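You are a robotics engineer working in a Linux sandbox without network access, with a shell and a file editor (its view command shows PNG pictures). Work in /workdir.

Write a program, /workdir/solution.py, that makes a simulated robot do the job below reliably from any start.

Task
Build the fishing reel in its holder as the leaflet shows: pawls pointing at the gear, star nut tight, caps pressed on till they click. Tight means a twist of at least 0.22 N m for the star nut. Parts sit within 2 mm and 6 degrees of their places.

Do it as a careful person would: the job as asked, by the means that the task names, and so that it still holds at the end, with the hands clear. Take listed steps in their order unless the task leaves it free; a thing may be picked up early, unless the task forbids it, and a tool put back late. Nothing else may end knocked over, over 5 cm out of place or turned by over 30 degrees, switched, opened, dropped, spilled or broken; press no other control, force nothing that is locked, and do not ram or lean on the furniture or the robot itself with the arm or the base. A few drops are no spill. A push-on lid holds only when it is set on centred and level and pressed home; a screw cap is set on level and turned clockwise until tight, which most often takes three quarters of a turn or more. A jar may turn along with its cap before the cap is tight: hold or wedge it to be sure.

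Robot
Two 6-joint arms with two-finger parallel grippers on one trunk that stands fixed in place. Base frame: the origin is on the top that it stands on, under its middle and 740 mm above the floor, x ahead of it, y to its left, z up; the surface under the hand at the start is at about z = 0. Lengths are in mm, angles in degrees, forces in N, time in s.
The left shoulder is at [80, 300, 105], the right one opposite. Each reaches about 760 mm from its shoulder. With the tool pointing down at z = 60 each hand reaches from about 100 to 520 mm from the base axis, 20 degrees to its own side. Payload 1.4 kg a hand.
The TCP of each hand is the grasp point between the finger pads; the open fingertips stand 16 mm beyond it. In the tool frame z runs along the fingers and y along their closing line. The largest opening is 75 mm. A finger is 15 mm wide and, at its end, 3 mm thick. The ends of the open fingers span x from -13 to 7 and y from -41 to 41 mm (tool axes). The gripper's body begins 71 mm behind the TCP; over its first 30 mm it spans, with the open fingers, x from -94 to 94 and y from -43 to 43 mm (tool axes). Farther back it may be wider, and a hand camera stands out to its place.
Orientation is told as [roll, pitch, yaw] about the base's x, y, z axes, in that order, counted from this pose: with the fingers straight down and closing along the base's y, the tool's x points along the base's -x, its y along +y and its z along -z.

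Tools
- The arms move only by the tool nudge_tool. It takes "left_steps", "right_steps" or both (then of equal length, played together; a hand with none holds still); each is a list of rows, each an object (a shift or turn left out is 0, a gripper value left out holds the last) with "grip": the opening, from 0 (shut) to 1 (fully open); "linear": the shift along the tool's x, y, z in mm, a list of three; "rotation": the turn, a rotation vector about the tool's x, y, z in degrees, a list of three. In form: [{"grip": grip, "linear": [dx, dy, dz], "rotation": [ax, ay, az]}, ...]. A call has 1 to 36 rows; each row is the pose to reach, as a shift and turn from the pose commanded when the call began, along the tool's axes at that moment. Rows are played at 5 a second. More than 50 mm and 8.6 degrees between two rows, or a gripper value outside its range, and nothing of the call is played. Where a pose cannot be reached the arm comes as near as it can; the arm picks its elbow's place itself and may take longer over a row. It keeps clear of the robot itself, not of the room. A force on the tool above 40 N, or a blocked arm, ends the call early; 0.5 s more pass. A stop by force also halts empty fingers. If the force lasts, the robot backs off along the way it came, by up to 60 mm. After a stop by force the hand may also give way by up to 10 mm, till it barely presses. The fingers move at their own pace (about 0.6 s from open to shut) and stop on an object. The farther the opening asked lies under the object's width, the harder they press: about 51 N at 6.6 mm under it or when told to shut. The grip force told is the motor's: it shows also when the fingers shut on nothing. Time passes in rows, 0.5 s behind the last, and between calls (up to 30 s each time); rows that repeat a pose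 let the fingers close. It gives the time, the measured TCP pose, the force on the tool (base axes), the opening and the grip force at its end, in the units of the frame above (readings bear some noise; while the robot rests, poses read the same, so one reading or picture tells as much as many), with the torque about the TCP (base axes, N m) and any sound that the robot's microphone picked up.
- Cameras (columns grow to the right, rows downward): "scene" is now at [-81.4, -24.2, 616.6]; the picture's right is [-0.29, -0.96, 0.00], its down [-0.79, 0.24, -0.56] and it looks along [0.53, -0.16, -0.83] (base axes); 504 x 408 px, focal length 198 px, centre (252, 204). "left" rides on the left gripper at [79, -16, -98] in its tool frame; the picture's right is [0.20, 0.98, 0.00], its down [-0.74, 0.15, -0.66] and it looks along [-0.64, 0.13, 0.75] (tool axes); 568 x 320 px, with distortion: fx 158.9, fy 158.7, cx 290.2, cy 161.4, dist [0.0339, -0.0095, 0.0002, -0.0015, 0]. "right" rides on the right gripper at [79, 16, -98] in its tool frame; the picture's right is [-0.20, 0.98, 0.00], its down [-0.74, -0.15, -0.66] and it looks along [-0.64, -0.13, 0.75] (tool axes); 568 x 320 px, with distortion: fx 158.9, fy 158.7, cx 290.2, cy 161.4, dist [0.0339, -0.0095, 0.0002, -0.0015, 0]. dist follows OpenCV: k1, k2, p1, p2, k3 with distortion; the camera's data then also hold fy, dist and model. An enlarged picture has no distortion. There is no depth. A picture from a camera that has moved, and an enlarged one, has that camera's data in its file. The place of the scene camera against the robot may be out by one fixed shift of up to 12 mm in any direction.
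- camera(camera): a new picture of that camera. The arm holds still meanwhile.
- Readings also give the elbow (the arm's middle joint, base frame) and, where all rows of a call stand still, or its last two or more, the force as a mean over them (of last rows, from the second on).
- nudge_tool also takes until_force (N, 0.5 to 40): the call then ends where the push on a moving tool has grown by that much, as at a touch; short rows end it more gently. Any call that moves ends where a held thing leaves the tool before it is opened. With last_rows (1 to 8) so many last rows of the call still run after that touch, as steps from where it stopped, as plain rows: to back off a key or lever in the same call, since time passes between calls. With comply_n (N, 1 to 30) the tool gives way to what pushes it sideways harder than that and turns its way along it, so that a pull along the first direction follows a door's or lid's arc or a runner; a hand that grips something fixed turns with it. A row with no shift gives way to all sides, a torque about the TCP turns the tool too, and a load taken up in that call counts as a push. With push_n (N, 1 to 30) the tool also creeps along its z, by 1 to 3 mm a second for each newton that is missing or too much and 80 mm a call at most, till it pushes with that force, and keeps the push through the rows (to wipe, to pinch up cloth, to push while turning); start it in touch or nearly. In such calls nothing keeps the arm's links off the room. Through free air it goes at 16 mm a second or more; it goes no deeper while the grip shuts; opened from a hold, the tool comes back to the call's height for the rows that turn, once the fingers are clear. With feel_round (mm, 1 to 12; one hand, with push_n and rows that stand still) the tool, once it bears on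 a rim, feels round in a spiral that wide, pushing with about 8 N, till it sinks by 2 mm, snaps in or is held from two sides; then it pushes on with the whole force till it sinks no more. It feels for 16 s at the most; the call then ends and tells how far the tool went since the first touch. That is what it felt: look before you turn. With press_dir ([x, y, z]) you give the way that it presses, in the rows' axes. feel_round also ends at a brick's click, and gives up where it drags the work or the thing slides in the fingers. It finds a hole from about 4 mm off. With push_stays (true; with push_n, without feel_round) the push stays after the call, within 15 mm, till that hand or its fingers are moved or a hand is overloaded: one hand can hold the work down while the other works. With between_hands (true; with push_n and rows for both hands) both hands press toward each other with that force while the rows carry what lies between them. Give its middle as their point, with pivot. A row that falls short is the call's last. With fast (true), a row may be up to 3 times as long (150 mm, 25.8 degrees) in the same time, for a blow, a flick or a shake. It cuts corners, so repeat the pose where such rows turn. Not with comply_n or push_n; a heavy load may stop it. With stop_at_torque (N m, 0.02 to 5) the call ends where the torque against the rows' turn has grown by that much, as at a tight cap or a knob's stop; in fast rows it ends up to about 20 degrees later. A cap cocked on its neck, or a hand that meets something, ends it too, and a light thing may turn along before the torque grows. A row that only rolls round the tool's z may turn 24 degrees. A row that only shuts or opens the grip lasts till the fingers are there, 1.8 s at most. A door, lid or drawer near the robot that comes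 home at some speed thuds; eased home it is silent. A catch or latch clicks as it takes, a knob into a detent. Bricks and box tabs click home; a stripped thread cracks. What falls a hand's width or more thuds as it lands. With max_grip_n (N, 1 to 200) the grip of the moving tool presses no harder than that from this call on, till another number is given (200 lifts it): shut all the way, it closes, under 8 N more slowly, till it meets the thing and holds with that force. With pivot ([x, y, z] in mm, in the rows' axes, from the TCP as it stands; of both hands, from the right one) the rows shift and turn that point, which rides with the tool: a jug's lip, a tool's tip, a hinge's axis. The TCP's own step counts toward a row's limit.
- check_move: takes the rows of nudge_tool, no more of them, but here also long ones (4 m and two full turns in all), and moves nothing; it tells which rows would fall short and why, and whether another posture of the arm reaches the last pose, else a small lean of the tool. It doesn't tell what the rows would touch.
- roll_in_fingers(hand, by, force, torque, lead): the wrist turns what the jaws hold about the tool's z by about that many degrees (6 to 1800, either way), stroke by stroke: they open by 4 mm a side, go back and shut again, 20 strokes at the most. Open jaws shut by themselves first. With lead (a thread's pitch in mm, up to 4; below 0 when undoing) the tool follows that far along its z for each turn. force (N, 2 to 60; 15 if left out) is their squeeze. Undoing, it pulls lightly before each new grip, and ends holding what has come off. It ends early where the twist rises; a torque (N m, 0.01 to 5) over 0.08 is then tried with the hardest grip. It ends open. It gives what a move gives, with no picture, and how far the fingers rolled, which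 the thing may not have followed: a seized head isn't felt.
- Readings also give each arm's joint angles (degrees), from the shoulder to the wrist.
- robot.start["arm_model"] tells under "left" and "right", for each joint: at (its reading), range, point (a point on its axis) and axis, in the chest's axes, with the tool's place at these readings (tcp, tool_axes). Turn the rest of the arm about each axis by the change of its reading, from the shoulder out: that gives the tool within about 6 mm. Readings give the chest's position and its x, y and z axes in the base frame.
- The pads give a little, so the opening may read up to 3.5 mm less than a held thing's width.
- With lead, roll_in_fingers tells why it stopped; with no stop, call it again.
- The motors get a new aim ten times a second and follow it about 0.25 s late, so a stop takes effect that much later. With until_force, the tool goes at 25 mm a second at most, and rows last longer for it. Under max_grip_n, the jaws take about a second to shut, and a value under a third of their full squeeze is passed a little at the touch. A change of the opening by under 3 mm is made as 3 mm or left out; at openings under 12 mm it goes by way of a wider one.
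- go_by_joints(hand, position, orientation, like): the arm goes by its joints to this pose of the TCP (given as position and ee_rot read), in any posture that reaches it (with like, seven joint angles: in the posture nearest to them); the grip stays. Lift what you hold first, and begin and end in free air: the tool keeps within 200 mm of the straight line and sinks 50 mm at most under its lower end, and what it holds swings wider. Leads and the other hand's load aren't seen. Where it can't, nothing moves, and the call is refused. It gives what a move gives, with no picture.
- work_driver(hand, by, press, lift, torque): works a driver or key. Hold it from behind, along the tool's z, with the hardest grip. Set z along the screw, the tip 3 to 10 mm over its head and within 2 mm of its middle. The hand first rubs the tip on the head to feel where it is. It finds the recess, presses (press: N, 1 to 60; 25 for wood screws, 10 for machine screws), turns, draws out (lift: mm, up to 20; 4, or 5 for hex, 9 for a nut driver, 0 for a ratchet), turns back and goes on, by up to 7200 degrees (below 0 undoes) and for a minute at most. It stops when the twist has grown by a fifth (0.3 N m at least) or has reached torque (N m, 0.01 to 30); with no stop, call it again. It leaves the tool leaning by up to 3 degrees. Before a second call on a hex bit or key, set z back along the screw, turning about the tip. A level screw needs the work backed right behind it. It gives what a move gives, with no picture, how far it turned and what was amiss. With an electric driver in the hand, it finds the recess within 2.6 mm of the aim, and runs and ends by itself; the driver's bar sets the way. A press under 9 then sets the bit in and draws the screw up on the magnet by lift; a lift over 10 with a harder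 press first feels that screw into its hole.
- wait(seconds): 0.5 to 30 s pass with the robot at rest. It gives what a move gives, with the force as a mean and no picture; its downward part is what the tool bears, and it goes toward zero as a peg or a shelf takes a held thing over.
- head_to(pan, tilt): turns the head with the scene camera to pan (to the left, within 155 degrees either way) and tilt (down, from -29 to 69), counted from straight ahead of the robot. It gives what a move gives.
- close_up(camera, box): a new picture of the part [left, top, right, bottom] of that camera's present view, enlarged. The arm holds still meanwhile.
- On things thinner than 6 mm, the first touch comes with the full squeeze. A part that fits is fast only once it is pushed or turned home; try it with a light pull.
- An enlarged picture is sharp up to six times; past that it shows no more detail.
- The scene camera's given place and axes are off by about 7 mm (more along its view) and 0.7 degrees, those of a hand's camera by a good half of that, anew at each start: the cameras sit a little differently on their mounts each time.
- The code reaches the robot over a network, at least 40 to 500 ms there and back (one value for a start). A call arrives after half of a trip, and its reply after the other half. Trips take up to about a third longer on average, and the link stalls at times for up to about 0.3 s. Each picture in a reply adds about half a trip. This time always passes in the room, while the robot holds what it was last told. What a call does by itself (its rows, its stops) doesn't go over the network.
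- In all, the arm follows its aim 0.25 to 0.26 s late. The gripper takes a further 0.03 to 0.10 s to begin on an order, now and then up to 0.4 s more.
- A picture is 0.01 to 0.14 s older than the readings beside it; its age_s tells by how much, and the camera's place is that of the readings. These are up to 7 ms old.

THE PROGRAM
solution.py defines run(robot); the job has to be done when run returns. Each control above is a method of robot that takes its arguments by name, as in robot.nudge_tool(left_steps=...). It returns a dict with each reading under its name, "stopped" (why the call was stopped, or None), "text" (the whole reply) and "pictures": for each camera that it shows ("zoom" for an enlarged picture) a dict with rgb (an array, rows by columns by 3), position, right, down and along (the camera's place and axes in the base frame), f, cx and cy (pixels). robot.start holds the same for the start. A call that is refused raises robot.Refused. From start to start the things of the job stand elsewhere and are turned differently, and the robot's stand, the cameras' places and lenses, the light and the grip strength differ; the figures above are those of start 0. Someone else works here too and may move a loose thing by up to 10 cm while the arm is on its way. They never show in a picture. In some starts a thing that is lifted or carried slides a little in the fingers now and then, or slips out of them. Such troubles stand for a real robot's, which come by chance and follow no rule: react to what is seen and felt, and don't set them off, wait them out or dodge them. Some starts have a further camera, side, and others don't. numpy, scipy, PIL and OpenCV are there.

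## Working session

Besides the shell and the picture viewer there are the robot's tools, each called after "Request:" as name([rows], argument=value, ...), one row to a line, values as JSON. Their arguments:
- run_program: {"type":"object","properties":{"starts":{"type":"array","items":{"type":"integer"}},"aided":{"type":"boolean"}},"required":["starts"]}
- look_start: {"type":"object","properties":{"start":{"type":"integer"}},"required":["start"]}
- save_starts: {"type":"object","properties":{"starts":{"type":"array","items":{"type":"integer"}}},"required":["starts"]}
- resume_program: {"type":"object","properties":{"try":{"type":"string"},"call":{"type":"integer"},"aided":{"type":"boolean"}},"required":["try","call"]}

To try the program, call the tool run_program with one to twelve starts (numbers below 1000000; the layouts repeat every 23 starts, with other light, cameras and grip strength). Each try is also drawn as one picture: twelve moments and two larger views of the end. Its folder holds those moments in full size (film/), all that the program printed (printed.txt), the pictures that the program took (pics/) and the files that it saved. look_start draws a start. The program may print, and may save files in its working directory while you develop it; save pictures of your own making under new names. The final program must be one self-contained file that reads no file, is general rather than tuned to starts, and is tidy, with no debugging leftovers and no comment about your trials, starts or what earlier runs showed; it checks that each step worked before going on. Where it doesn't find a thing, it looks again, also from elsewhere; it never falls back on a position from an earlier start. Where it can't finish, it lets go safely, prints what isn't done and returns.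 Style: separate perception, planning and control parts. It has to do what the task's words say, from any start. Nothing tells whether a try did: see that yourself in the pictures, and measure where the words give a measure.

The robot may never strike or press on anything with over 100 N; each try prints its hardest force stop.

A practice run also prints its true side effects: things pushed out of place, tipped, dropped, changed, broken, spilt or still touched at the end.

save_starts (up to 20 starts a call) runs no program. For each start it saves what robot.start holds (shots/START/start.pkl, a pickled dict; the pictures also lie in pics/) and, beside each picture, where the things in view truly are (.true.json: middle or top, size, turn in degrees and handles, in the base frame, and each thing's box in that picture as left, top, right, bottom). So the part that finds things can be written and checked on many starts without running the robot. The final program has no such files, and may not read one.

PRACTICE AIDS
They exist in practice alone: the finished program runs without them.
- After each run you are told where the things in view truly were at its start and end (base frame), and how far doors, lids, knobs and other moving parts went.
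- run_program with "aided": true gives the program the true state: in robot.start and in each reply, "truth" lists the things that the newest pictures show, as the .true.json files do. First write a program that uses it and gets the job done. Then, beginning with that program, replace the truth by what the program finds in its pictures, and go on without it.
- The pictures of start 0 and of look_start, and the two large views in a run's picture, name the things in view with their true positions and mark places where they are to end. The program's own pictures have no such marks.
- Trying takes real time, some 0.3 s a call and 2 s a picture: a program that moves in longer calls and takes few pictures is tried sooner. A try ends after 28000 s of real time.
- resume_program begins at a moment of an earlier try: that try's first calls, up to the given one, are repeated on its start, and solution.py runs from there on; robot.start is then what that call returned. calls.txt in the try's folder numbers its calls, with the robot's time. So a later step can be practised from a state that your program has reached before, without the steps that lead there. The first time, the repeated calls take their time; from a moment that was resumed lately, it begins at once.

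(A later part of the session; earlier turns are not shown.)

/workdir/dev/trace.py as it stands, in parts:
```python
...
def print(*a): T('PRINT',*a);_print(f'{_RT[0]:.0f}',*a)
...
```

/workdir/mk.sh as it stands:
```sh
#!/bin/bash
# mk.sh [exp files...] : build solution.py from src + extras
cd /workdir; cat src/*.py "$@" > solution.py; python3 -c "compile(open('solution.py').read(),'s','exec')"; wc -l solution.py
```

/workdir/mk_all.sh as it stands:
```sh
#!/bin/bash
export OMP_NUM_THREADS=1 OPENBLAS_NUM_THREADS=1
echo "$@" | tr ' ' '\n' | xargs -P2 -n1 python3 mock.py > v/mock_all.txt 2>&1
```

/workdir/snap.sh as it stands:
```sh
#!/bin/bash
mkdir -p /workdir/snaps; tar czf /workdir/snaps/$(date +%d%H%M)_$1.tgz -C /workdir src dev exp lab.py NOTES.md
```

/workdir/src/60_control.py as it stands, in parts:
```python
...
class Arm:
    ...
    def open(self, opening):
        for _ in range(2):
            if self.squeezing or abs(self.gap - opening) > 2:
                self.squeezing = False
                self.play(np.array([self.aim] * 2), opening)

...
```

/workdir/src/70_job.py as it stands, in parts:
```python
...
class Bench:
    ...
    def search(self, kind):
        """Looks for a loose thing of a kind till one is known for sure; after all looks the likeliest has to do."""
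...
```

```bash
cd /workdir && grep -n "TEXT" runs/050_start225/trace.txt | grep -v "TEXT stops" | cut -c1-250; grep -n -i "force" runs/050_start225/trace.txt | cut -c1-300 | head -5; F(){ awk -v a=$2 -v b=$3 '$1+0>=a && $1+0<=b' runs/$1/trace.txt | grep -v "TEXT stops" | tr -s ' ' | cut -c1-${4:-150}; };  F 050_start225 1560 1720 170| grep -v "plan " | head -70
```

```text
601: 734.7   TEXT stopped in row 5 (right hand): the force on the tool passed its limit at 45 N (the readings are from after the stop); the commanded pose is now the measured one
1814:1600.8   TEXT right hand out of reach, approached as far as the arm can: row 24 (row 24: the arm would meet the robot's body; short by 9.0 mm and 0.0 degrees)
2107:1811.1   TEXT heard: snap
2493:2100.1   TEXT heard: snap
2597:2168.2   TEXT heard: snap
601: 734.7   TEXT stopped in row 5 (right hand): the force on the tool passed its limit at 45 N (the readings are from after the stop); the commanded pose is now the measured one
602: 734.7   STOPPED stopped in row 5 (right hand): the force on the tool passed its limit at 45 N (the readings are from after the stop); the commanded pose is now the measured one
1560.2 travel right [[278, -321, 156], [691, -362, 156]]
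1570.7 follow #362 spindle cap ok 0.88 46 tool [-3. 1.7 -5.9] [0.3 1.2 0.1] thing [ 8.2 -5.8] -0.00
1570.7 round #363 ['spindle cap 0.60 [ 829.4 -381.5]'] err [-0.5 0.7 -0.6 4.2 2.8 -1.5 6.4 -5.7 -1.4]
1573.0 DRAG spindle cap r 773 ('lean', 68, 'q', array([ -6, 79, 28, 0, -13, 71]), 'style', (0, 66), 'len', 45)
1574.6 travel right [[815, -382, 44]]
1579.1 follow #364 spindle cap ok 0.86 69 tool [-0.8 0.6 -3.4] [0.1 0.4 0.1] thing [ 0.4 -0.8] -0.00
1581.6 slide [ -1.7 -1.4 -19.9] miss [-0.4 0.1 -2.8] 0.10 F [1.6 0.6 0.1] tip z 14.77
1582.9 slide [ 0.5 -0.1 2.8] miss [-0.7 -0. -2.2] 0.20 F [-6.2 0.2 0.6] tip z 15.36
1582.9 follow #365 spindle cap ok 0.83 66 tool [ 0.4 -0.4 1. ] [ 0.1 -0.1 -0.1] thing [-0.8 1.2] 0.10
1584.9 slide [-0.6 1.6 -5.8] miss [-0.3 1.2 -4.3] 0.20 F [4. 0.2 0.4] tip z 6.22
1586.3 slide [ 0.2 -1.1 4.3] miss [-0.4 -1.8 4.3] 0.40 F [ 5.5 -1.3 -1.3] tip z 14.75
1588.2 slide [ 0.5 1.8 -11.2] miss [-1.2 2.2 -1.1] 0.70 F [0.1 0.2 2.3] tip z 2.52 push 3.00
1588.2 TRUTH spindle cap (824.0, -375.0, 7.0) -56.00
1591.3 slide [-41.7 11.8 0.9] miss [ -5.5 -1.8 -19.7] 2.60 F [ 3.3 -1.6 2.3] tip z -15.93 push 3.00
1593.2 slide [ 0. 0. 20.] miss [-1. -0.6 -4. ] 0.50 F [ 2.8 -0.6 -1.5] tip z 0.11
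1593.2 follow #366 spindle cap ok 0.88 43 tool [0. 0.4 3.4] [ 0.1 -0.4 0. ] thing [13.1 2.6] 0.60
1593.2 DRAG spindle cap r 759 ('lean', 66, 'q', array([ -3, 77, 35, -2, 6, -93]), 'style', (12.500000000000002, 90), 'len', 45)
1593.2 travel right [[766, -369, 70], [279, -321, 76], [815, -370, 69], [815, -370, 42]]
1600.8 TEXT right hand out of reach, approached as far as the arm can: row 24 (row 24: the arm would meet the robot's body; short by 9.0 mm and 0.0 degrees)
1602.0 PRINT Once more: the arm was stopped on its way
1603.8 travel right [[686, -358, 156]]
1608.8 follow #367 spindle cap ok 0.88 46 tool [-2.5 1.4 -1.3] [0.2 0.6 0.1] thing [ 0.7 -0.7] 0.00
1608.8 round #368 ['spindle cap 0.60 [ 817.1 -370.8]'] err [-0.3 0.9 -0.5 4.6 3. -1.1 5.4 -6. 1.2]
1611.0 DRAG spindle cap r 760 ('lean', 68, 'q', array([ -2, 78, 35, -3, -27, 101]), 'style', (12.500000000000002, 90), 'len', 45)
1612.9 travel right [[815, -370, 42]]
1618.6 follow #369 spindle cap ok 0.79 71 tool [-4.3 0.8 -1.9] [-0. 0.3 0.1] thing [ 3.8 -0.8] -0.00
1620.8 slide [ 6.5 -2.4 -10.7] miss [-1.5 -0.4 -0.4] 0.20 F [-1.8 -0.7 0.8] tip z 16.28
1622.1 slide [1.5 0.4 0.5] miss [-0.2 0.6 -0.7] 0.40 F [-3.2 -0.1 1.3] tip z 15.97
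1622.1 follow #370 spindle cap ok 0.79 68 tool [-1.5 0.5 -1.6] [0.1 0.2 0. ] thing [ 2.5 -1.8] -0.00
1622.1 TRUTH spindle cap (826.0, -375.0, 7.0) -56.00
1624.0 slide [ 4.3 -2.9 -4.6] miss [-4.6 0.6 -7.8] 0.30 F [ 2.1 -0.2 0.9] tip z 1.92
1624.0 TRUTH spindle cap (825.0, -375.0, 7.0) -56.00
1625.7 slide [ 4.7 -0.5 7.8] miss [-5.6 1.2 -6.4] 0.40 F [-0.6 0.1 -0.2] tip z 3.30
1628.4 slide [ 5.6 -1.2 6.3] miss [-5.4 0.4 -1. ] 1.00 F [ 2.7 -0.7 0.2] tip z 8.75
1628.4 TRUTH spindle cap (825.0, -374.0, 7.0) -57.00
1629.7 slide [ 5.3 -0.4 0.8] miss [-4.9 1.1 -7.4] 0.70 F [-2.3 -0.5 2.6] tip z 2.36
1629.7 TRUTH spindle cap (827.0, -375.0, 8.0) -58.00 tilt 10
1631.0 slide [ 4.8 -1.1 0.2] miss [-3.4 -2. -2.4] 0.70 F [1.2 0. 5. ] tip z 0.24 push 3.00
1631.0 TRUTH spindle cap (802.0, -362.0, 7.0) -58.00
1634.2 slide [-35.7 24. 2.6] miss [ -2.2 -2.7 -10. ] 0.90 F [ 0. -0.2 2.4] tip z -7.21 push 3.00
1634.2 TRUTH spindle cap (800.0, -361.0, 7.0) -58.00
1636.0 slide [ 0. 0. 20.] miss [-0.5 -0.3 -5.1] 0.50 F [ 0.1 0.5 -0.4] tip z 7.65
1636.0 follow #371 spindle cap ok 0.75 58 tool [0.6 0.6 4.1] [ 0.1 -0.5 -0. ] thing [-13. 7.4] 0.90
1636.0 DRAG spindle cap r 728 ('lean', 58, 'q', array([-7, 74, 35, 7, 0, 88]), 'style', (12.500000000000002, 90), 'len', 45)
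1636.0 travel right [[787, -352, 44]]
1639.7 follow #372 spindle cap ok 0.84 70 tool [-4.5 3.7 -3.8] [0.4 0.9 0.2] thing [ 4.3 -3.7] -0.00
1641.9 slide [ 7.5 -8.7 -3.1] miss [ -3.4 4. -13.9] 1.60 F [-2.4 0.2 1.4] tip z 3.83
1643.7 slide [ 3.1 -4. 13.5] miss [ -2.1 4. -13.5] 1.10 F [-0.9 0.9 0.8] tip z 4.18
1643.7 TRUTH spindle cap (800.0, -361.0, 6.0) -58.00
1644.8 TRUTH spindle cap (798.0, -362.0, 7.0) -59.00
1646.5 slide [ 1.9 -4. 13.2] miss [ -4.8 1.5 -11.1] 1.80 F [-0.9 0.3 0.1] tip z 6.61
1646.5 TRUTH spindle cap (797.0, -362.0, 7.0) -59.00
1648.2 slide [ 4.5 -1.4 10.7] miss [ -4.1 -0.6 -12.9] 1.60 F [ 1.5 -0.1 -0.6] tip z 4.78
1648.2 follow #373 spindle cap ok 0.84 54 tool [-0.7 1.1 -1.2] [0. 0.1 0.1] thing [ 1.1 -2.2] -0.00
1648.2 TRUTH spindle cap (797.0, -362.0, 7.0) -58.00
1650.4 slide [ 5.7 -2.6 6.8] miss [-3.8 0.3 -9.7] 1.00 F [-1.2 0.1 1.1] tip z 0.98
1650.4 TRUTH spindle cap (798.0, -362.0, 7.0) -58.00
1652.1 slide [ 3.6 -0.3 9.4] miss [-4.3 1.1 -7.9] 1.20 F [-0.8 0.6 0.3] tip z 2.70
1653.2 TRUTH spindle cap (797.0, -363.0, 7.0) -54.00
1654.9 slide [ 4.2 -1. 7.7] miss [-3. -0.8 -0.9] 0.50 F [-1.8 0. 1.3] tip z 9.68
1654.9 TRUTH spindle cap (798.0, -363.0, 8.0) -55.00 tilt 12
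1656.5 slide [ 2.9 0.8 -6.2] miss [-2.5 1.8 -4.6] 0.40 F [-1.5 0.4 3.8] tip z -1.03 push 3.00
1656.5 TRUTH spindle cap (768.0, -362.0, 7.0) -54.00
1659.6 slide [-42.4 1.5 4.5] miss [ -1.8 -0. -11.5] 1.50 F [4.3 0.1 2.8] tip z -7.80 push 3.00
1659.6 TRUTH spindle cap (765.0, -362.0, 7.0) -54.00
1661.6 slide [ 0. 0. 20.] miss [ -2.6 1.3 -14.9] 1.70 F [-0.2 -0.8 -1.4] tip z -2.51
1661.6 follow #374 spindle cap ok 0.87 54 tool [1.1 0.5 4.6] [ 0. -0.6 0.1] thing [-19.6 5.3] 0.40
1661.6 DRAG spindle cap r 687 ('lean', 48, 'q', array([-8, 66, 41, 18, 0, 88]), 'style', (12.500000000000002, 90), 'len', 45)
1661.6 travel right [[748, -351, 46]]
1664.9 follow #375 spindle cap ok 0.81 83 tool [-3.9 0.5 -1.2] [0.2 0.6 0.1] thing [4.1 0.1] -0.10
```

```bash
cd /workdir && sed -n 585,612p runs/050_start225/trace.txt | tr -s ' ' | cut -c1-150; grep -c "passed its limit" runs/04[4-69]_*/trace.txt runs/050_*/trace.txt | grep -v ":0"
```

```text
 721.6 slide [ 0.1 -0.2 -9. ] miss [-0.2 -0.2 6.5] 0.40 F [1.5 1.1 7.5] load z 85.48
 723.5 slide [ 0.3 0.2 -6. ] miss [-0.5 0.6 5.6] 0.30 F [-0.6 -0.8 4.5] load z 85.10
 723.5 TRUTH ball bearing (400.0, -209.0, 89.0) 19.00
 725.3 slide [ 0.5 -0.6 -6. ] miss [-0.4 0. 5.2] 0.30 F [ 0.7 0.5 10.8] load z 84.31 push 4.61
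 725.3 TRUTH ball bearing (399.0, -209.0, 87.0) 19.00
 727.3 slide [ 0.4 0. -6. ] miss [-0.5 0.6 2.5] 0.30 F [-0.7 -0.4 11.3] load z 80.81 push 8.83
 727.3 TRUTH ball bearing (399.0, -209.0, 81.0) 19.00
 729.2 slide [ 0.5 -0.5 -6. ] miss [-1.1 0.1 0.2] 0.20 F [ 1. 0.2 12.5] load z 75.03 push 10.33
 729.2 TRUTH ball bearing (399.0, -209.0, 77.0) 19.00
 731.1 slide [ 1.2 -0. -6. ] miss [-1.2 -0.4 1.7] 0.20 F [ 1.7 0.9 13.5] load z 70.73 push 10.33
 731.1 TRUTH ball bearing (399.0, -209.0, 76.0) 19.00
 733.0 slide [ 1.3 0.4 -6. ] miss [-1.2 -0.1 5.6] 0.30 F [ 1.5 0. 17.6] load z 70.34 push 11.03
 733.0 TRUTH ball bearing (398.0, -209.0, 76.0) 19.00
 733.0 TRUTH line spool (399.0, -209.0, 65.0) -28.00
 733.0 TRUTH ball bearing (398.0, -209.0, 38.0) -88.00
 734.7 TEXT stops so far: 1, the hardest at 45 N
 734.7 TEXT stopped in row 5 (right hand): the force on the tool passed its limit at 45 N (the readings are from after the stop); the commanded pose i
 734.7 STOPPED stopped in row 5 (right hand): the force on the tool passed its limit at 45 N (the readings are from after the stop); the commanded pos
 734.7 slide [ 1.3 0.1 -6. ] miss [-1.7 0.5 8.2] 0.30 F [1.1 0.7 2.6] load z 72.53
 735.9 TEXT stops so far: 1, the hardest at 45 N
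 737.4 TEXT stops so far: 1, the hardest at 45 N
 738.5 TEXT stops so far: 1, the hardest at 45 N
 740.8 TEXT stops so far: 1, the hardest at 45 N
 740.8 slide [ 0. 0. 48.] miss [ 0.4 -0.1 2.3] 0.60 F [-1.8 -0.8 -0.2] tip z 123.93
 740.8 follow #195 holder ok 0.75 319 tool [ 0.3 -0.2 0.7] [-0.1 -0.1 0. ] thing [-0. 0.] 0.00
 740.8 follow #196 back plate ok 0.68 508 tool [0.1 0. 0. ] [-0. -0. 0.] thing [-0.9 -0. ] -0.30
 740.8 follow #197 back plate ok 0.63 858 tool [-0. -0. -0.1] [0. 0. 0.1] thing [ 0.4 -0.1] -1.80
 740.8 MEASURE #198 bearing 0.80 338 [-0.1 -0.8 8.6] 0.00 0.60 rival 0.37
runs/050_start225/trace.txt:2
```

```bash
cd /workdir && ./mk.sh dev/trace.py && ./mk_all.sh 4 0 && cut -c1-200 v/mock_all.txt; ./mk.sh dev/trace.py; ./snap.sh ctx19b; awk 'length>128' src/*.py
```

```text
3533 solution.py
0 OK holder r [611, 352] grips 11 down spool sleev spind handl hi ['cork washer31']  cpu 53
4 OK holder r [326, 551] grips 11 down back  pawl spind handl hi []  cpu 58
3533 solution.py
```

Request:
run_program(starts=[231,232,233,235,236,237,238,239,243,244,247,249], aided=true)

```text
start 231: the program ran to its end; ended at 1617 s after 1444 calls; force stops 0; side effects: none; picture: runs/052_start231/film.png
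truly, at the start (base frame, mm): reel back plate middle [142.0, -58.0, 49.0], turned -1.0 degrees; check pawl middle [152.0, 119.0, 5.0], turned 76.0 degrees; check pawl middle [417.0, -47.0, 5.0], turned 173.0 degrees; ratchet gear middle [297.0, 140.0, 5.0], turned 104.0 degrees; ball bearing middle [359.0, 70.0, 4.0], turned 59.0 degrees; line spool middle [160.0, -623.0, 29.0], turned -78.0 degrees; ball bearing middle [393.0, -137.0, 4.0], turned -74.0 degrees; cork washer middle [449.0, -244.0, 17.0], turned -52.0 degrees; pressure plate middle [453.0, -369.0, 4.0], turned 41.0 degrees; spacer sleeve middle [366.0, -270.0, 6.0], turned 124.0 degrees; reel handle middle [422.0, -609.0, 13.0], turned 94.0 degrees; reel handle middle [354.0, -446.0, 13.0], turned 14.0 degrees; line guard middle [432.0, 88.0, 21.0], turned -158.0 degrees; spindle cap middle [373.0, -528.0, 7.0], turned 153.0 degrees; handle cap middle [348.0, 0.0, 7.0], turned -53.0 degrees; washer rest middle [449.0, -244.0, 8.0], turned -52.0 degrees
truly, at the end (base frame, mm): reel back plate middle [289.0, -179.0, 67.0], turned -91.0 degrees; check pawl middle [284.0, -210.0, 29.0], turned 89.0 degrees; ball bearing middle [285.0, -179.0, 38.0], turned 43.0 degrees; line spool middle [286.0, -179.0, 65.0], turned 108.0 degrees; cork washer middle [285.0, -180.0, 74.0], turned -32.0 degrees; pressure plate middle [285.0, -179.0, 79.0], turned 84.0 degrees; reel handle middle [273.0, -141.0, 73.0], turned -114.0 degrees; reel handle middle [298.0, -218.0, 73.0], turned -11.0 degrees; line guard middle [217.0, -178.0, 44.0], turned -91.0 degrees; star nut middle [285.0, -179.0, 101.0], turned -31.0 degrees; spindle cap middle [285.0, -179.0, 115.0], turned -118.0 degrees; handle cap middle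 [298.0, -218.0, 92.0], turned -66.0 degrees; handle cap middle [273.0, -140.0, 92.0], turned -68.0 degrees
161 Once more: the pawl slipped out of the fingers
520 Once more: the bearing isn't where it was
527 Once more: the bearing isn't where it was
534 Once more: the bearing isn't where it was
542 Once more: the bearing isn't where it was
1604 The reel is built.

start 232: the program ran to its end; ended at 4361 s after 2328 calls; force stops 0; side effects: reel bench reel grease was pushed out of place; picture: runs/052_start232/film.png
truly, at the start (base frame, mm): reel back plate middle [381.0, 310.0, 49.0], turned -69.0 degrees; check pawl middle [275.0, 447.0, 5.0], turned -113.0 degrees; ratchet gear middle [582.0, 357.0, 5.0], turned -23.0 degrees; ball bearing middle [533.0, 398.0, 4.0], turned -103.0 degrees; line spool middle [-79.0, -99.0, 29.0], turned -126.0 degrees; ball bearing middle [695.0, 330.0, 4.0], turned 150.0 degrees; pressure plate middle [381.0, 80.0, 4.0], turned -33.0 degrees; spacer sleeve middle [399.0, 2.0, 6.0], turned -176.0 degrees; line guard middle [198.0, 462.0, 21.0], turned 73.0 degrees; handle cap middle [581.0, 244.0, 7.0], turned -55.0 degrees; handle cap middle [549.0, 143.0, 7.0], turned 128.0 degrees; reel grease box middle [255.0, -396.0, 30.0], turned -137.0 degrees; leaflet middle [498.0, -106.0, 133.0], turned -137.0 degrees; washer rest middle [304.0, -34.0, 8.0], turned -142.0 degrees
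truly, at the end (base frame, mm): reel back plate middle [290.0, 164.0, 67.0], turned -136.0 degrees; check pawl middle [265.0, 145.0, 29.0], turned 44.0 degrees; ratchet gear middle [287.0, 167.0, 30.0], turned -69.0 degrees; ball bearing middle [287.0, 167.0, 38.0], turned -135.0 degrees; line spool middle [287.0, 167.0, 65.0], turned -117.0 degrees; ball bearing middle [287.0, 167.0, 68.0], turned 118.0 degrees; pressure plate middle [287.0, 167.0, 79.0], turned -33.0 degrees; spacer sleeve middle [287.0, 166.0, 89.0], turned 167.0 degrees; line guard middle [240.0, 216.0, 44.0], turned 44.0 degrees; handle cap middle [269.0, 130.0, 92.0], turned -113.0 degrees; handle cap middle [306.0, 204.0, 92.0], turned 133.0 degrees; reel grease box middle [200.0, -424.0, 30.0], turned -131.0 degrees; leaflet middle [-241.0, -833.0, 133.0], turned -135.0 degrees
3221 Once more: the cork washer isn't where it was
4348 The reel is built.

start 233: the program ran to its end; ended at 1940 s after 1390 calls; force stops 0; side effects: none; picture: runs/052_start233/film.png
truly, at the start (base frame, mm): reel back plate middle [176.0, 53.0, 49.0], turned -92.0 degrees; check pawl middle [234.0, 204.0, 5.0], turned 22.0 degrees; check pawl middle [224.0, 155.0, 5.0], turned 9.0 degrees; ratchet gear middle [328.0, 98.0, 5.0], turned -95.0 degrees; ball bearing middle [356.0, 169.0, 4.0], turned -161.0 degrees; line spool middle [439.0, -222.0, 29.0], turned -80.0 degrees; ball bearing middle [374.0, 302.0, 4.0], turned -15.0 degrees; cork washer middle [382.0, -405.0, 17.0], turned -121.0 degrees; pressure plate middle [478.0, -509.0, 4.0], turned -122.0 degrees; spacer sleeve middle [275.0, -358.0, 6.0], turned -170.0 degrees; reel handle middle [454.0, -384.0, 13.0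], turned -107.0 degrees; reel handle middle [182.0, -266.0, 13.0], turned 77.0 degrees; line guard middle [467.0, 76.0, 21.0], turned 85.0 degrees; star nut middle [222.0, -601.0, 6.0], turned 140.0 degrees; spindle cap middle [288.0, -510.0, 7.0], turned -159.0 degrees; handle cap middle [416.0, 67.0, 7.0], turned -66.0 degrees
truly, at the end (base frame, mm): reel back plate middle [288.0, -180.0, 67.0], turned -91.0 degrees; ratchet gear middle [284.0, -180.0, 30.0], turned -136.0 degrees; ball bearing middle [284.0, -180.0, 38.0], turned 166.0 degrees; line spool middle [284.0, -179.0, 65.0], turned -69.0 degrees; ball bearing middle [284.0, -180.0, 68.0], turned -74.0 degrees; pressure plate middle [284.0, -179.0, 79.0], turned -74.0 degrees; reel handle middle [270.0, -140.0, 73.0], turned -10.0 degrees; reel handle middle [299.0, -217.0, 73.0], turned 97.0 degrees; line guard middle [216.0, -179.0, 44.0], turned -90.0 degrees; star nut middle [284.0, -180.0, 101.0], turned -151.0 degrees; spindle cap middle [284.0, -180.0, 115.0], turned -84.0 degrees; handle cap middle [269.0, -141.0, 92.0], turned -74.0 degrees; handle cap middle [299.0, -217.0, 92.0], turned -169.0 degrees
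1927 The reel is built.

start 235: the program ran to its end; ended at 2268 s after 1525 calls; force stops 0; side effects: none; picture: runs/052_start235/film.png
truly, at the start (base frame, mm): reel back plate middle [184.0, -128.0, 49.0], turned 112.0 degrees; check pawl middle [149.0, 18.0, 5.0], turned -58.0 degrees; check pawl middle [102.0, -35.0, 5.0], turned 116.0 degrees; ratchet gear middle [225.0, 61.0, 5.0], turned 73.0 degrees; ball bearing middle [393.0, -77.0, 4.0], turned 85.0 degrees; line spool middle [509.0, -408.0, 29.0], turned -160.0 degrees; ball bearing middle [296.0, 107.0, 4.0], turned 98.0 degrees; cork washer middle [593.0, -258.0, 17.0], turned -43.0 degrees; pressure plate middle [647.0, -598.0, 4.0], turned 75.0 degrees; spacer sleeve middle [624.0, -210.0, 6.0], turned -47.0 degrees; reel handle middle [506.0, -570.0, 13.0], turned -18.0 degrees; reel handle middle [363.0, -469.0, 13.0], turned -25.0 degrees; line guard middle [50.0, 52.0, 21.0], turned -46.0 degrees; star nut middle [636.0, -343.0, 6.0], turned -173.0 degrees; handle cap middle [357.0, -43.0, 7.0], turned 5.0 degrees; handle cap middle [448.0, -46.0, 7.0], turned -42.0 degrees
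truly, at the end (base frame, mm): reel back plate middle [403.0, -205.0, 67.0], turned -46.0 degrees; ball bearing middle [401.0, -208.0, 68.0], turned -4.0 degrees; line spool middle [401.0, -208.0, 65.0], turned 154.0 degrees; cork washer middle [400.0, -207.0, 74.0], turned -31.0 degrees; pressure plate middle [401.0, -208.0, 79.0], turned 119.0 degrees; spacer sleeve middle [401.0, -207.0, 89.0], turned -48.0 degrees; reel handle middle [364.0, -189.0, 72.0], turned 22.0 degrees; line guard middle [352.0, -255.0, 44.0], turned 134.0 degrees; star nut middle [400.0, -208.0, 101.0], turned -165.0 degrees; spindle cap middle [400.0, -208.0, 115.0], turned 56.0 degrees; handle cap middle [438.0, -226.0, 92.0], turned -35.0 degrees; handle cap middle [364.0, -190.0, 92.0], turned -63.0 degrees
193 Once more: the back plate slipped out of the fingers
2061 Once more: the handle cap isn't where it was
2256 The reel is built.

start 236: the program ran to its end; ended at 1801 s after 1399 calls; force stops 0; side effects: none; picture: runs/052_start236/film.png
truly, at the start (base frame, mm): reel back plate middle [273.0, 293.0, 49.0], turned 145.0 degrees; ratchet gear middle [333.0, 555.0, 5.0], turned 114.0 degrees; ball bearing middle [534.0, 518.0, 4.0], turned 91.0 degrees; line spool middle [295.0, -263.0, 29.0], turned -128.0 degrees; ball bearing middle [439.0, 335.0, 4.0], turned 38.0 degrees; cork washer middle [386.0, -11.0, 17.0], turned -112.0 degrees; pressure plate middle [103.0, 37.0, 4.0], turned -31.0 degrees; spacer sleeve middle [482.0, -244.0, 6.0], turned -19.0 degrees; reel handle middle [439.0, -90.0, 13.0], turned -94.0 degrees; reel handle middle [142.0, -102.0, 13.0], turned -113.0 degrees; star nut middle [257.0, -116.0, 6.0], turned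 -140.0 degrees; spindle cap middle [439.0, -238.0, 7.0], turned -60.0 degrees; handle cap middle [539.0, 382.0, 7.0], turned 172.0 degrees; handle cap middle [455.0, 193.0, 7.0], turned -1.0 degrees; reel grease box middle [660.0, -300.0, 30.0], turned -92.0 degrees; leaflet middle [631.0, 114.0, 133.0], turned -92.0 degrees
truly, at the end (base frame, mm): reel back plate middle [289.0, 121.0, 67.0], turned -91.0 degrees; ratchet gear middle [285.0, 121.0, 29.0], turned 17.0 degrees; ball bearing middle [285.0, 121.0, 68.0], turned -18.0 degrees; line spool middle [285.0, 121.0, 64.0], turned -80.0 degrees; ball bearing middle [285.0, 121.0, 38.0], turned -17.0 degrees; cork washer middle [285.0, 121.0, 73.0], turned -122.0 degrees; pressure plate middle [285.0, 121.0, 79.0], turned -19.0 degrees; line guard middle [217.0, 122.0, 44.0], turned 89.0 degrees; star nut middle [285.0, 121.0, 100.0], turned 124.0 degrees; spindle cap middle [285.0, 121.0, 115.0], turned -17.0 degrees; handle cap middle [292.0, 80.0, 92.0], turned 135.0 degrees; handle cap middle [278.0, 161.0, 92.0], turned -22.0 degrees
330 Once more: the pawl isn't where it was
1789 The reel is built.

start 237: the program ran to its end; ended at 1768 s after 1665 calls; force stops 0; side effects: none; picture: runs/052_start237/film.png
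truly, at the start (base frame, mm): reel back plate middle [789.0, 315.0, 49.0], turned -47.0 degrees; check pawl middle [598.0, 294.0, 5.0], turned 11.0 degrees; ratchet gear middle [711.0, 413.0, 5.0], turned -67.0 degrees; ball bearing middle [469.0, 189.0, 4.0], turned 110.0 degrees; line spool middle [172.0, 192.0, 29.0], turned -115.0 degrees; ball bearing middle [534.0, 221.0, 4.0], turned -72.0 degrees; cork washer middle [193.0, -16.0, 17.0], turned -148.0 degrees; pressure plate middle [165.0, -93.0, 4.0], turned -107.0 degrees; spacer sleeve middle [88.0, -29.0, 6.0], turned -91.0 degrees; reel handle middle [325.0, 298.0, 13.0], turned 5.0 degrees; reel handle middle [316.0, -10.0, 13.0], turned 24.0 degrees; line guard middle [420.0, 260.0, 21.0], turned 2.0 degrees; star nut middle [220.0, -220.0, 6.0], turned -32.0 degrees; spindle cap middle [89.0, -180.0, 7.0], turned -81.0 degrees; handle cap middle [613.0, 227.0, 7.0], turned -149.0 degrees; handle cap middle [514.0, 144.0, 7.0], turned -72.0 degrees
truly, at the end (base frame, mm): reel back plate middle [360.0, 164.0, 67.0], turned -136.0 degrees; check pawl middle [335.0, 145.0, 29.0], turned 44.0 degrees; ratchet gear middle [357.0, 167.0, 30.0], turned -113.0 degrees; ball bearing middle [357.0, 167.0, 68.0], turned 50.0 degrees; line spool middle [357.0, 167.0, 65.0], turned -120.0 degrees; pressure plate middle [357.0, 167.0, 79.0], turned -59.0 degrees; reel handle middle [338.0, 132.0, 73.0], turned -99.0 degrees; reel handle middle [378.0, 202.0, 73.0], turned 116.0 degrees; line guard middle [310.0, 216.0, 44.0], turned -136.0 degrees; star nut middle [357.0, 167.0, 101.0], turned -16.0 degrees; spindle cap middle [357.0, 167.0, 115.0], turned -63.0 degrees; handle cap middle [378.0, 203.0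, 92.0], turned -70.0 degrees; leaflet middle [-171.0, -833.0, 133.0], turned -135.0 degrees; lantern hood middle [-361.0, -544.0, 18.0], turned -135.0 degrees; reel grease box middle [325.0, -396.0, 30.0], turned -137.0 degrees; wire guard middle [-410.0, -693.0, 48.0], turned -135.0 degrees
1322 Once more: the spindle cap can't be brought to its place
1372 Once more: the spindle cap isn't where it was
1758 The reel is built.

start 238: the program ran to its end; ended at 2158 s after 1409 calls; force stops 0; side effects: none; picture: runs/052_start238/film.png
truly, at the start (base frame, mm): reel back plate middle [257.0, 28.0, 49.0], turned 178.0 degrees; check pawl middle [116.0, 60.0, 5.0], turned 99.0 degrees; check pawl middle [185.0, 201.0, 5.0], turned 166.0 degrees; ratchet gear middle [306.0, 154.0, 5.0], turned -98.0 degrees; ball bearing middle [149.0, -47.0, 4.0], turned -86.0 degrees; line spool middle [106.0, -468.0, 29.0], turned 114.0 degrees; ball bearing middle [485.0, 77.0, 4.0], turned 136.0 degrees; cork washer middle [404.0, -372.0, 17.0], turned -118.0 degrees; pressure plate middle [339.0, -528.0, 4.0], turned 166.0 degrees; spacer sleeve middle [395.0, -202.0, 6.0], turned 173.0 degrees; reel handle middle [226.0, -292.0, 13.0], turned 165.0 degrees; reel handle middle [333.0, -659.0, 13.0], turned 142.0 degrees; line guard middle [311.0, 232.0, 21.0], turned 122.0 degrees; spindle cap middle [288.0, -477.0, 7.0], turned 113.0 degrees; handle cap middle [368.0, -66.0, 7.0], turned 7.0 degrees; handle cap middle [446.0, -217.0, 7.0], turned -17.0 degrees
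truly, at the end (base frame, mm): reel back plate middle [289.0, -179.0, 67.0], turned -91.0 degrees; ratchet gear middle [285.0, -179.0, 29.0], turned -142.0 degrees; line spool middle [285.0, -179.0, 64.0], turned -91.0 degrees; ball bearing middle [284.0, -179.0, 68.0], turned 72.0 degrees; pressure plate middle [285.0, -179.0, 79.0], turned -141.0 degrees; reel handle middle [285.0, -138.0, 72.0], turned -76.0 degrees; reel handle middle [284.0, -220.0, 72.0], turned -128.0 degrees; line guard middle [217.0, -178.0, 44.0], turned 89.0 degrees; star nut middle [285.0, -179.0, 100.0], turned 53.0 degrees; spindle cap middle [285.0, -179.0, 115.0], turned -172.0 degrees; handle cap middle [285.0, -138.0, 91.0], turned 36.0 degrees; handle cap middle [284.0, -220.0, 92.0], turned -3.0 degrees
2144 The reel is built.

start 239: the program ran to its end; ended at 1579 s after 1390 calls; force stops 0; side effects: none; picture: runs/052_start239/film.png
truly, at the start (base frame, mm): reel back plate middle [292.0, 389.0, 49.0], turned 36.0 degrees; check pawl middle [543.0, 375.0, 5.0], turned -83.0 degrees; ratchet gear middle [800.0, 451.0, 5.0], turned 116.0 degrees; ball bearing middle [665.0, 303.0, 4.0], turned 121.0 degrees; line spool middle [165.0, 75.0, 29.0], turned -117.0 degrees; ball bearing middle [431.0, 330.0, 4.0], turned 83.0 degrees; cork washer middle [434.0, 21.0, 17.0], turned -165.0 degrees; pressure plate middle [106.0, -55.0, 4.0], turned -143.0 degrees; spacer sleeve middle [335.0, -89.0, 6.0], turned -141.0 degrees; reel handle middle [76.0, -20.0, 13.0], turned -64.0 degrees; reel handle middle [291.0, -211.0, 13.0], turned -99.0 degrees; line guard middle [500.0, 332.0, 21.0], turned 142.0 degrees; star nut middle [201.0, -129.0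, 6.0], turned -76.0 degrees; spindle cap middle [33.0, -104.0, 7.0], turned -124.0 degrees; handle cap middle [503.0, 121.0, 7.0], turned 160.0 degrees; handle cap middle [529.0, 172.0, 7.0], turned 109.0 degrees
truly, at the end (base frame, mm): reel back plate middle [359.0, 164.0, 67.0], turned -135.0 degrees; check pawl middle [334.0, 145.0, 29.0], turned 43.0 degrees; ball bearing middle [356.0, 167.0, 68.0], turned 90.0 degrees; line spool middle [356.0, 167.0, 65.0], turned -115.0 degrees; ball bearing middle [356.0, 167.0, 38.0], turned 51.0 degrees; cork washer middle [356.0, 167.0, 74.0], turned -150.0 degrees; pressure plate middle [356.0, 167.0, 79.0], turned -82.0 degrees; reel handle middle [339.0, 130.0, 73.0], turned -139.0 degrees; reel handle middle [373.0, 205.0, 73.0], turned -110.0 degrees; line guard middle [308.0, 215.0, 44.0], turned 44.0 degrees; star nut middle [356.0, 167.0, 101.0], turned -75.0 degrees; spindle cap middle [356.0, 167.0, 115.0], turned -171.0 degrees; handle cap middle [339.0, 130.0, 92.0], turned 135.0 degrees; handle cap middle [373.0, 204.0, 92.0], turned 114.0 degrees; leaflet middle [-171.0, -833.0, 133.0], turned -135.0 degrees; lantern hood middle [-361.0, -544.0, 18.0], turned -135.0 degrees
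368 Once more: the gear can't be reached this way
1569 The reel is built.

start 243: the program ran to its end; ended at 1592 s after 1342 calls; force stops 0; side effects: none; picture: runs/052_start243/film.png
truly, at the start (base frame, mm): reel back plate middle [480.0, 312.0, 49.0], turned 85.0 degrees; check pawl middle [375.0, 457.0, 5.0], turned -159.0 degrees; check pawl middle [559.0, 425.0, 5.0], turned 122.0 degrees; ratchet gear middle [562.0, 525.0, 5.0], turned 127.0 degrees; ball bearing middle [291.0, 416.0, 4.0], turned 134.0 degrees; line spool middle [234.0, 265.0, 29.0], turned 137.0 degrees; ball bearing middle [414.0, 491.0, 4.0], turned -98.0 degrees; cork washer middle [308.0, -49.0, 17.0], turned -155.0 degrees; pressure plate middle [295.0, 49.0, 4.0], turned -174.0 degrees; reel handle middle [365.0, -83.0, 13.0], turned -167.0 degrees; line guard middle [355.0, 524.0, 21.0], turned 110.0 degrees; handle cap middle [602.0, 114.0, 7.0], turned -92.0 degrees; handle cap middle [556.0, 131.0, 7.0], turned -97.0 degrees; reel grease box middle [325.0, -396.0, 30.0], turned -137.0 degrees; washer rest middle [308.0, -49.0, 8.0], turned -155.0 degrees; leaflet middle [601.0, -83.0, 133.0], turned -135.0 degrees
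truly, at the end (base frame, mm): reel back plate middle [359.0, 164.0, 67.0], turned -136.0 degrees; check pawl middle [334.0, 145.0, 29.0], turned 43.0 degrees; check pawl middle [379.0, 189.0, 29.0], turned -133.0 degrees; ratchet gear middle [357.0, 167.0, 30.0], turned 66.0 degrees; ball bearing middle [356.0, 167.0, 38.0], turned 87.0 degrees; line spool middle [357.0, 167.0, 65.0], turned 64.0 degrees; ball bearing middle [356.0, 167.0, 68.0], turned -142.0 degrees; pressure plate middle [357.0, 167.0, 79.0], turned -145.0 degrees; line guard middle [309.0, 216.0, 44.0], turned 44.0 degrees; handle cap middle [339.0, 130.0, 92.0], turned -90.0 degrees; handle cap middle [374.0, 204.0, 92.0], turned -93.0 degrees; leaflet middle [-171.0, -833.0, 133.0], turned -135.0 degrees; reel grease box middle [325.0, -396.0, 30.0], turned -137.0 degrees; lantern hood middle [-361.0, -544.0, 18.0], turned -135.0 degrees
1582 The reel is built.

start 244: the program ran to its end; ended at 2558 s after 2095 calls; force stops 0; side effects: none; picture: runs/052_start244/film.png
truly, at the start (base frame, mm): reel back plate middle [283.0, -56.0, 49.0], turned 144.0 degrees; ratchet gear middle [230.0, 55.0, 5.0], turned 12.0 degrees; ball bearing middle [518.0, -33.0, 4.0], turned -66.0 degrees; line spool middle [245.0, -412.0, 29.0], turned -128.0 degrees; ball bearing middle [376.0, 87.0, 4.0], turned 37.0 degrees; cork washer middle [654.0, -231.0, 17.0], turned -65.0 degrees; pressure plate middle [803.0, -274.0, 4.0], turned 171.0 degrees; spacer sleeve middle [476.0, -356.0, 6.0], turned -77.0 degrees; reel handle middle [311.0, -286.0, 13.0], turned -98.0 degrees; reel handle middle [551.0, -538.0, 13.0], turned -55.0 degrees; star nut middle [431.0, -445.0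, 6.0], turned -55.0 degrees; handle cap middle [490.0, -74.0, 7.0], turned -85.0 degrees; handle cap middle [502.0, -265.0, 7.0], turned -47.0 degrees; sea line box middle [354.0, 354.0, 55.0], turned -37.0 degrees; washer rest middle [654.0, -231.0, 8.0], turned -65.0 degrees; leaflet middle [617.0, 65.0, 133.0], turned -45.0 degrees
truly, at the end (base frame, mm): reel back plate middle [402.0, -205.0, 67.0], turned -46.0 degrees; ball bearing middle [399.0, -208.0, 68.0], turned -82.0 degrees; line spool middle [399.0, -208.0, 65.0], turned -22.0 degrees; ball bearing middle [399.0, -208.0, 38.0], turned -8.0 degrees; cork washer middle [399.0, -208.0, 74.0], turned -60.0 degrees; pressure plate middle [399.0, -208.0, 79.0], turned -136.0 degrees; line guard middle [350.0, -255.0, 44.0], turned 134.0 degrees; handle cap middle [361.0, -193.0, 92.0], turned -92.0 degrees
125 Once more: the pawl isn't where it was
405 Once more: the pawl isn't where it was
426 Once more: the tipped pawl 90 isn't where it was
556 Once more: the tipped pawl 90 isn't where it was
565 Once more: the tipped pawl 90 isn't where it was
579 Once more: the tipped pawl 90 isn't where it was
728 Once more: the tipped pawl 90 isn't where it was
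883 Once more: the pawl isn't where it was
1043 Once more: the tipped pawl 90 isn't where it was
2292 Once more: the handle isn't where it was
2548 The reel is built.

start 247: the program ran to its end; ended at 2047 s after 1537 calls; force stops 0; side effects: none; picture: runs/052_start247/film.png
truly, at the start (base frame, mm): reel back plate middle [267.0, -90.0, 49.0], turned -20.0 degrees; ratchet gear middle [168.0, 108.0, 5.0], turned 164.0 degrees; ball bearing middle [152.0, 31.0, 4.0], turned 111.0 degrees; line spool middle [341.0, -381.0, 29.0], turned -139.0 degrees; ball bearing middle [276.0, 85.0, 4.0], turned 60.0 degrees; cork washer middle [625.0, -220.0, 17.0], turned -44.0 degrees; pressure plate middle [468.0, -107.0, 4.0], turned -153.0 degrees; spacer sleeve middle [634.0, -322.0, 6.0], turned 24.0 degrees; reel handle middle [714.0, -305.0, 13.0], turned -157.0 degrees; line guard middle [145.0, -199.0, 21.0], turned 165.0 degrees; handle cap middle [414.0, 150.0, 7.0], turned 140.0 degrees; handle cap middle [444.0, 24.0, 7.0], turned 166.0 degrees; sea line box middle [354.0, 354.0, 55.0], turned -37.0 degrees; washer rest middle [625.0, -220.0, 8.0], turned -44.0 degrees; leaflet middle [628.0, 30.0, 133.0], turned -45.0 degrees
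truly, at the end (base frame, mm): reel back plate middle [403.0, -205.0, 67.0], turned -45.0 degrees; line spool middle [401.0, -208.0, 65.0], turned 155.0 degrees; cork washer middle [401.0, -208.0, 74.0], turned -44.0 degrees; pressure plate middle [401.0, -208.0, 79.0], turned -169.0 degrees; reel handle middle [364.0, -191.0, 73.0], turned -155.0 degrees; reel handle middle [438.0, -226.0, 73.0], turned -166.0 degrees; line guard middle [352.0, -256.0, 44.0], turned 135.0 degrees; star nut middle [400.0, -208.0, 101.0], turned -166.0 degrees; spindle cap middle [400.0, -208.0, 115.0], turned 141.0 degrees; handle cap middle [364.0, -191.0, 92.0], turned 55.0 degrees; handle cap middle [438.0, -226.0, 92.0], turned 141.0 degrees
2036 The reel is built.

start 249: the program ran to its end; ended at 2291 s after 1515 calls; force stops 0; side effects: none; picture: runs/052_start249/film.png
truly, at the start (base frame, mm): reel back plate middle [211.0, 384.0, 49.0], turned -23.0 degrees; check pawl middle [428.0, 377.0, 5.0], turned 57.0 degrees; ratchet gear middle [528.0, 458.0, 5.0], turned 28.0 degrees; ball bearing middle [521.0, 330.0, 4.0], turned 11.0 degrees; line spool middle [178.0, 169.0, 29.0], turned 48.0 degrees; pressure plate middle [253.0, -156.0, 4.0], turned -92.0 degrees; reel handle middle [419.0, 126.0, 13.0], turned -121.0 degrees; reel handle middle [387.0, 90.0, 13.0], turned -172.0 degrees; line guard middle [299.0, 536.0, 21.0], turned 147.0 degrees; star nut middle [165.0, 18.0, 6.0], turned -86.0 degrees; handle cap middle [553.0, 281.0, 7.0], turned -177.0 degrees; handle cap middle [485.0, 237.0, 7.0], turned 173.0 degrees; reel grease box middle [325.0, -325.0, 30.0], turned -137.0 degrees; washer rest middle [264.0, 74.0,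 8.0], turned -147.0 degrees; leaflet middle [590.0, 23.0, 133.0], turned -140.0 degrees
truly, at the end (base frame, mm): reel back plate middle [360.0, 235.0, 67.0], turned -136.0 degrees; check pawl middle [334.0, 216.0, 29.0], turned 44.0 degrees; ratchet gear middle [357.0, 238.0, 29.0], turned -7.0 degrees; ball bearing middle [357.0, 238.0, 38.0], turned -15.0 degrees; line spool middle [357.0, 238.0, 64.0], turned 40.0 degrees; reel handle middle [325.0, 212.0, 72.0], turned -67.0 degrees; reel handle middle [389.0, 264.0, 72.0], turned -116.0 degrees; line guard middle [309.0, 287.0, 44.0], turned 44.0 degrees; star nut middle [357.0, 238.0, 100.0], turned -101.0 degrees; handle cap middle [325.0, 212.0, 92.0], turned 162.0 degrees; handle cap middle [389.0, 264.0, 92.0], turned 123.0 degrees; leaflet middle [-171.0, -763.0, 133.0], turned -135.0 degrees; lantern hood middle [-361.0, -474.0, 18.0], turned -135.0 degrees; reel grease box middle [325.0, -325.0, 30.0], turned -137.0 degrees
2280 The reel is built.
```

```bash
cd /workdir; grep "TRUTH reel grease\|==== FIT" runs/052_start232/trace.txt | tr -s ' ' | cut -c1-80 | tr '\n' ';'; echo; cat > pawls.py <<'E'
import glob,re,sys
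for d in sorted(glob.glob(f'runs/{sys.argv[1]}_*')):
    last={};plate=None;snaps=0
    for l in open(d+'/trace.txt'):
        snaps+='heard: snap' in l
        m=re.search(r'TRUTH (reel back plate|check pawl) \((.*?)\) (\S+)',l)
        if m:
            p=[float(x) for x in m[2].split(',')]
            if m[1][0]=='r': plate=p,float(m[3])
            elif 27<p[2]<31 and plate and abs(((p[0]-plate[0][0])**2+(p[1]-plate[0][1])**2)**.5-32)<4: last[p[1]>plate[0][1]]=float(m[3])
    print(d[5:],[(y-plate[1]+90)%180-90 for y in last.values()],'snaps',snaps)
E
python3 pawls.py 052; python3 - <<'E'
import glob,re
for d in sorted(glob.glob('runs/052_*')):
    fit=None;out=[]
    for l in open(d+'/trace.txt'):
        l=re.sub(r'\s+',' ',l)
        if '==== FIT' in l: fit=int(l.split('FIT')[1].split()[0]);on=False;end=False
        m=re.search(r'load z ([\d.]+)( push ([\d.]+))?',l)
        if m and fit in (4,6) and not end:
            if m[2] and not on and float(m[1])>80: on=True;out.append('|')
            if on: out.append(f'{float(m[1]):.0f}/{float(m[3] or 0):.0f}');end=float(m[1])<79
    print(d[9:],*out)
E
```

```text
 95.7 ==== FIT 0 back plate call 58 cpu 38; 154.5 ==== FIT 1 pawl call 100 cpu 41; 226.4 ==== FIT 2 pawl call 147 cpu 46; 352.1 ==== FIT 3 gear call 235 cpu 54; 425.3 ==== FIT 4 bearing call 284 cpu 59; 586.9 ==== FIT 1 pawl call 383 cpu 66; 639.2 ==== FIT 2 pawl call 420 cpu 73; 639.2 ==== FIT 5 spool call 423 cpu 75;1774.2 TRUTH reel grease box (200.0, -424.0, 30.0) -131.00;3021.0 ==== FIT 6 bearing call 1513 cpu 282;3192.7 ==== FIT 7 cork washer call 1621 cpu 293;3316.8 ==== FIT 8 pressure plate call 1683 cpu 321;3384.2 ==== FIT 9 sleeve call 1731 cpu 328;3460.4 ==== FIT 10 star nut call 1785 cpu 334;3915.3 ==== FIT 11 spindle cap call 2023 cpu 372;3981.1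 ==== FIT 12 handle call 2070 cpu 377;4076.1 ==== FIT 13 handle call 2138 cpu 391;4142.9 ==== FIT 14 handle cap call 2181 cpu 397;4213.4 ==== FIT 15 handle cap call 2230 cpu 402;4274.9 ==== FIT 16 line guard call 2273 cpu 408;
052_start231 [0.0, 0.0] snaps 3
052_start232 [0.0, 1.0] snaps 3
052_start233 [0.0, 0.0] snaps 3
052_start235 [-3.0, 0.0] snaps 3
052_start236 [0.0, 1.0] snaps 3
052_start237 [1.0, 2.0] snaps 3
052_start238 [0.0, 0.0] snaps 3
052_start239 [-1.0, 3.0] snaps 3
052_start243 [-1.0, 3.0] snaps 3
052_start244 [1.0, -1.0] snaps 3
052_start247 [3.0, 1.0] snaps 3
052_start249 [0.0, 2.0] snaps 3
start231 | 87/5 86/9 85/9 84/9 83/9 83/9 82/9 81/9 80/9 80/9 80/9 80/0 80/6 79/10 | 89/5 89/9 89/9 90/0 92/0 90/0 89/3 89/8 89/9 90/0 92/0 90/0 89/4 89/8 89/9 90/0 92/0 90/0 89/3 89/7 89/12 77/17
start232 | 89/5 88/9 88/9 93/0 94/0 89/0 89/1 88/5 86/9 82/9 79/9 77/9 | 85/5 83/8 80/9 78/9
start233 | 88/5 88/9 88/9 89/0 89/0 88/0 88/4 87/9 87/9 89/0 91/0 89/0 88/3 88/7 87/9 87/9 87/9 91/0 92/0 89/0 88/1 88/6 87/10 78/15 | 86/5 84/9 84/9 85/0 84/6 83/11 76/15
start235 | 86/5 84/8 83/9 82/9 82/9 83/0 82/5 80/10 70/13 | 86/5 85/8 84/9 83/9 82/9 80/9 79/9 78/9
start236 | 85/5 83/9 82/9 82/9 82/0 82/5 80/10 76/13 | 84/5 82/8 80/9 78/9
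start237 | 86/5 84/9 83/9 82/9 82/9 83/0 83/6 81/10 74/14 | 85/5 83/7 82/9 80/9 79/9
start238 | 86/5 83/9 83/9 84/0 84/6 83/10 77/14 | 85/5 84/7 82/9 80/9 79/9
start239 | 85/5 84/7 83/9 82/9 82/9 83/0 83/6 78/10 | 86/5 83/9 81/9 79/9 77/9
start243 | 84/5 83/8 80/9 78/9 | 86/5 84/9 83/9 82/9 81/9 81/9 80/9 80/9 78/9
start244 | 85/5 82/9 81/9 81/9 82/0 82/6 80/10 73/13 | 87/5 87/9 87/9 88/0 89/0 88/0 87/4 87/8 87/9 88/0 89/0 88/0 87/5 87/9 86/9 88/0 89/0 88/0 87/3 87/8 86/12 70/17
start247 | 86/5 84/8 83/9 84/0 83/6 82/10 76/13 | 85/5 83/9 81/9 80/9 79/9
start249 | 88/5 88/9 88/9 90/0 91/0 89/0 88/3 88/7 88/9 90/0 92/0 89/0 88/2 88/6 87/9 88/9 91/0 94/0 89/0 88/0 88/5 88/9 87/14 72/18 | 85/5 82/8 80/9 77/9
```

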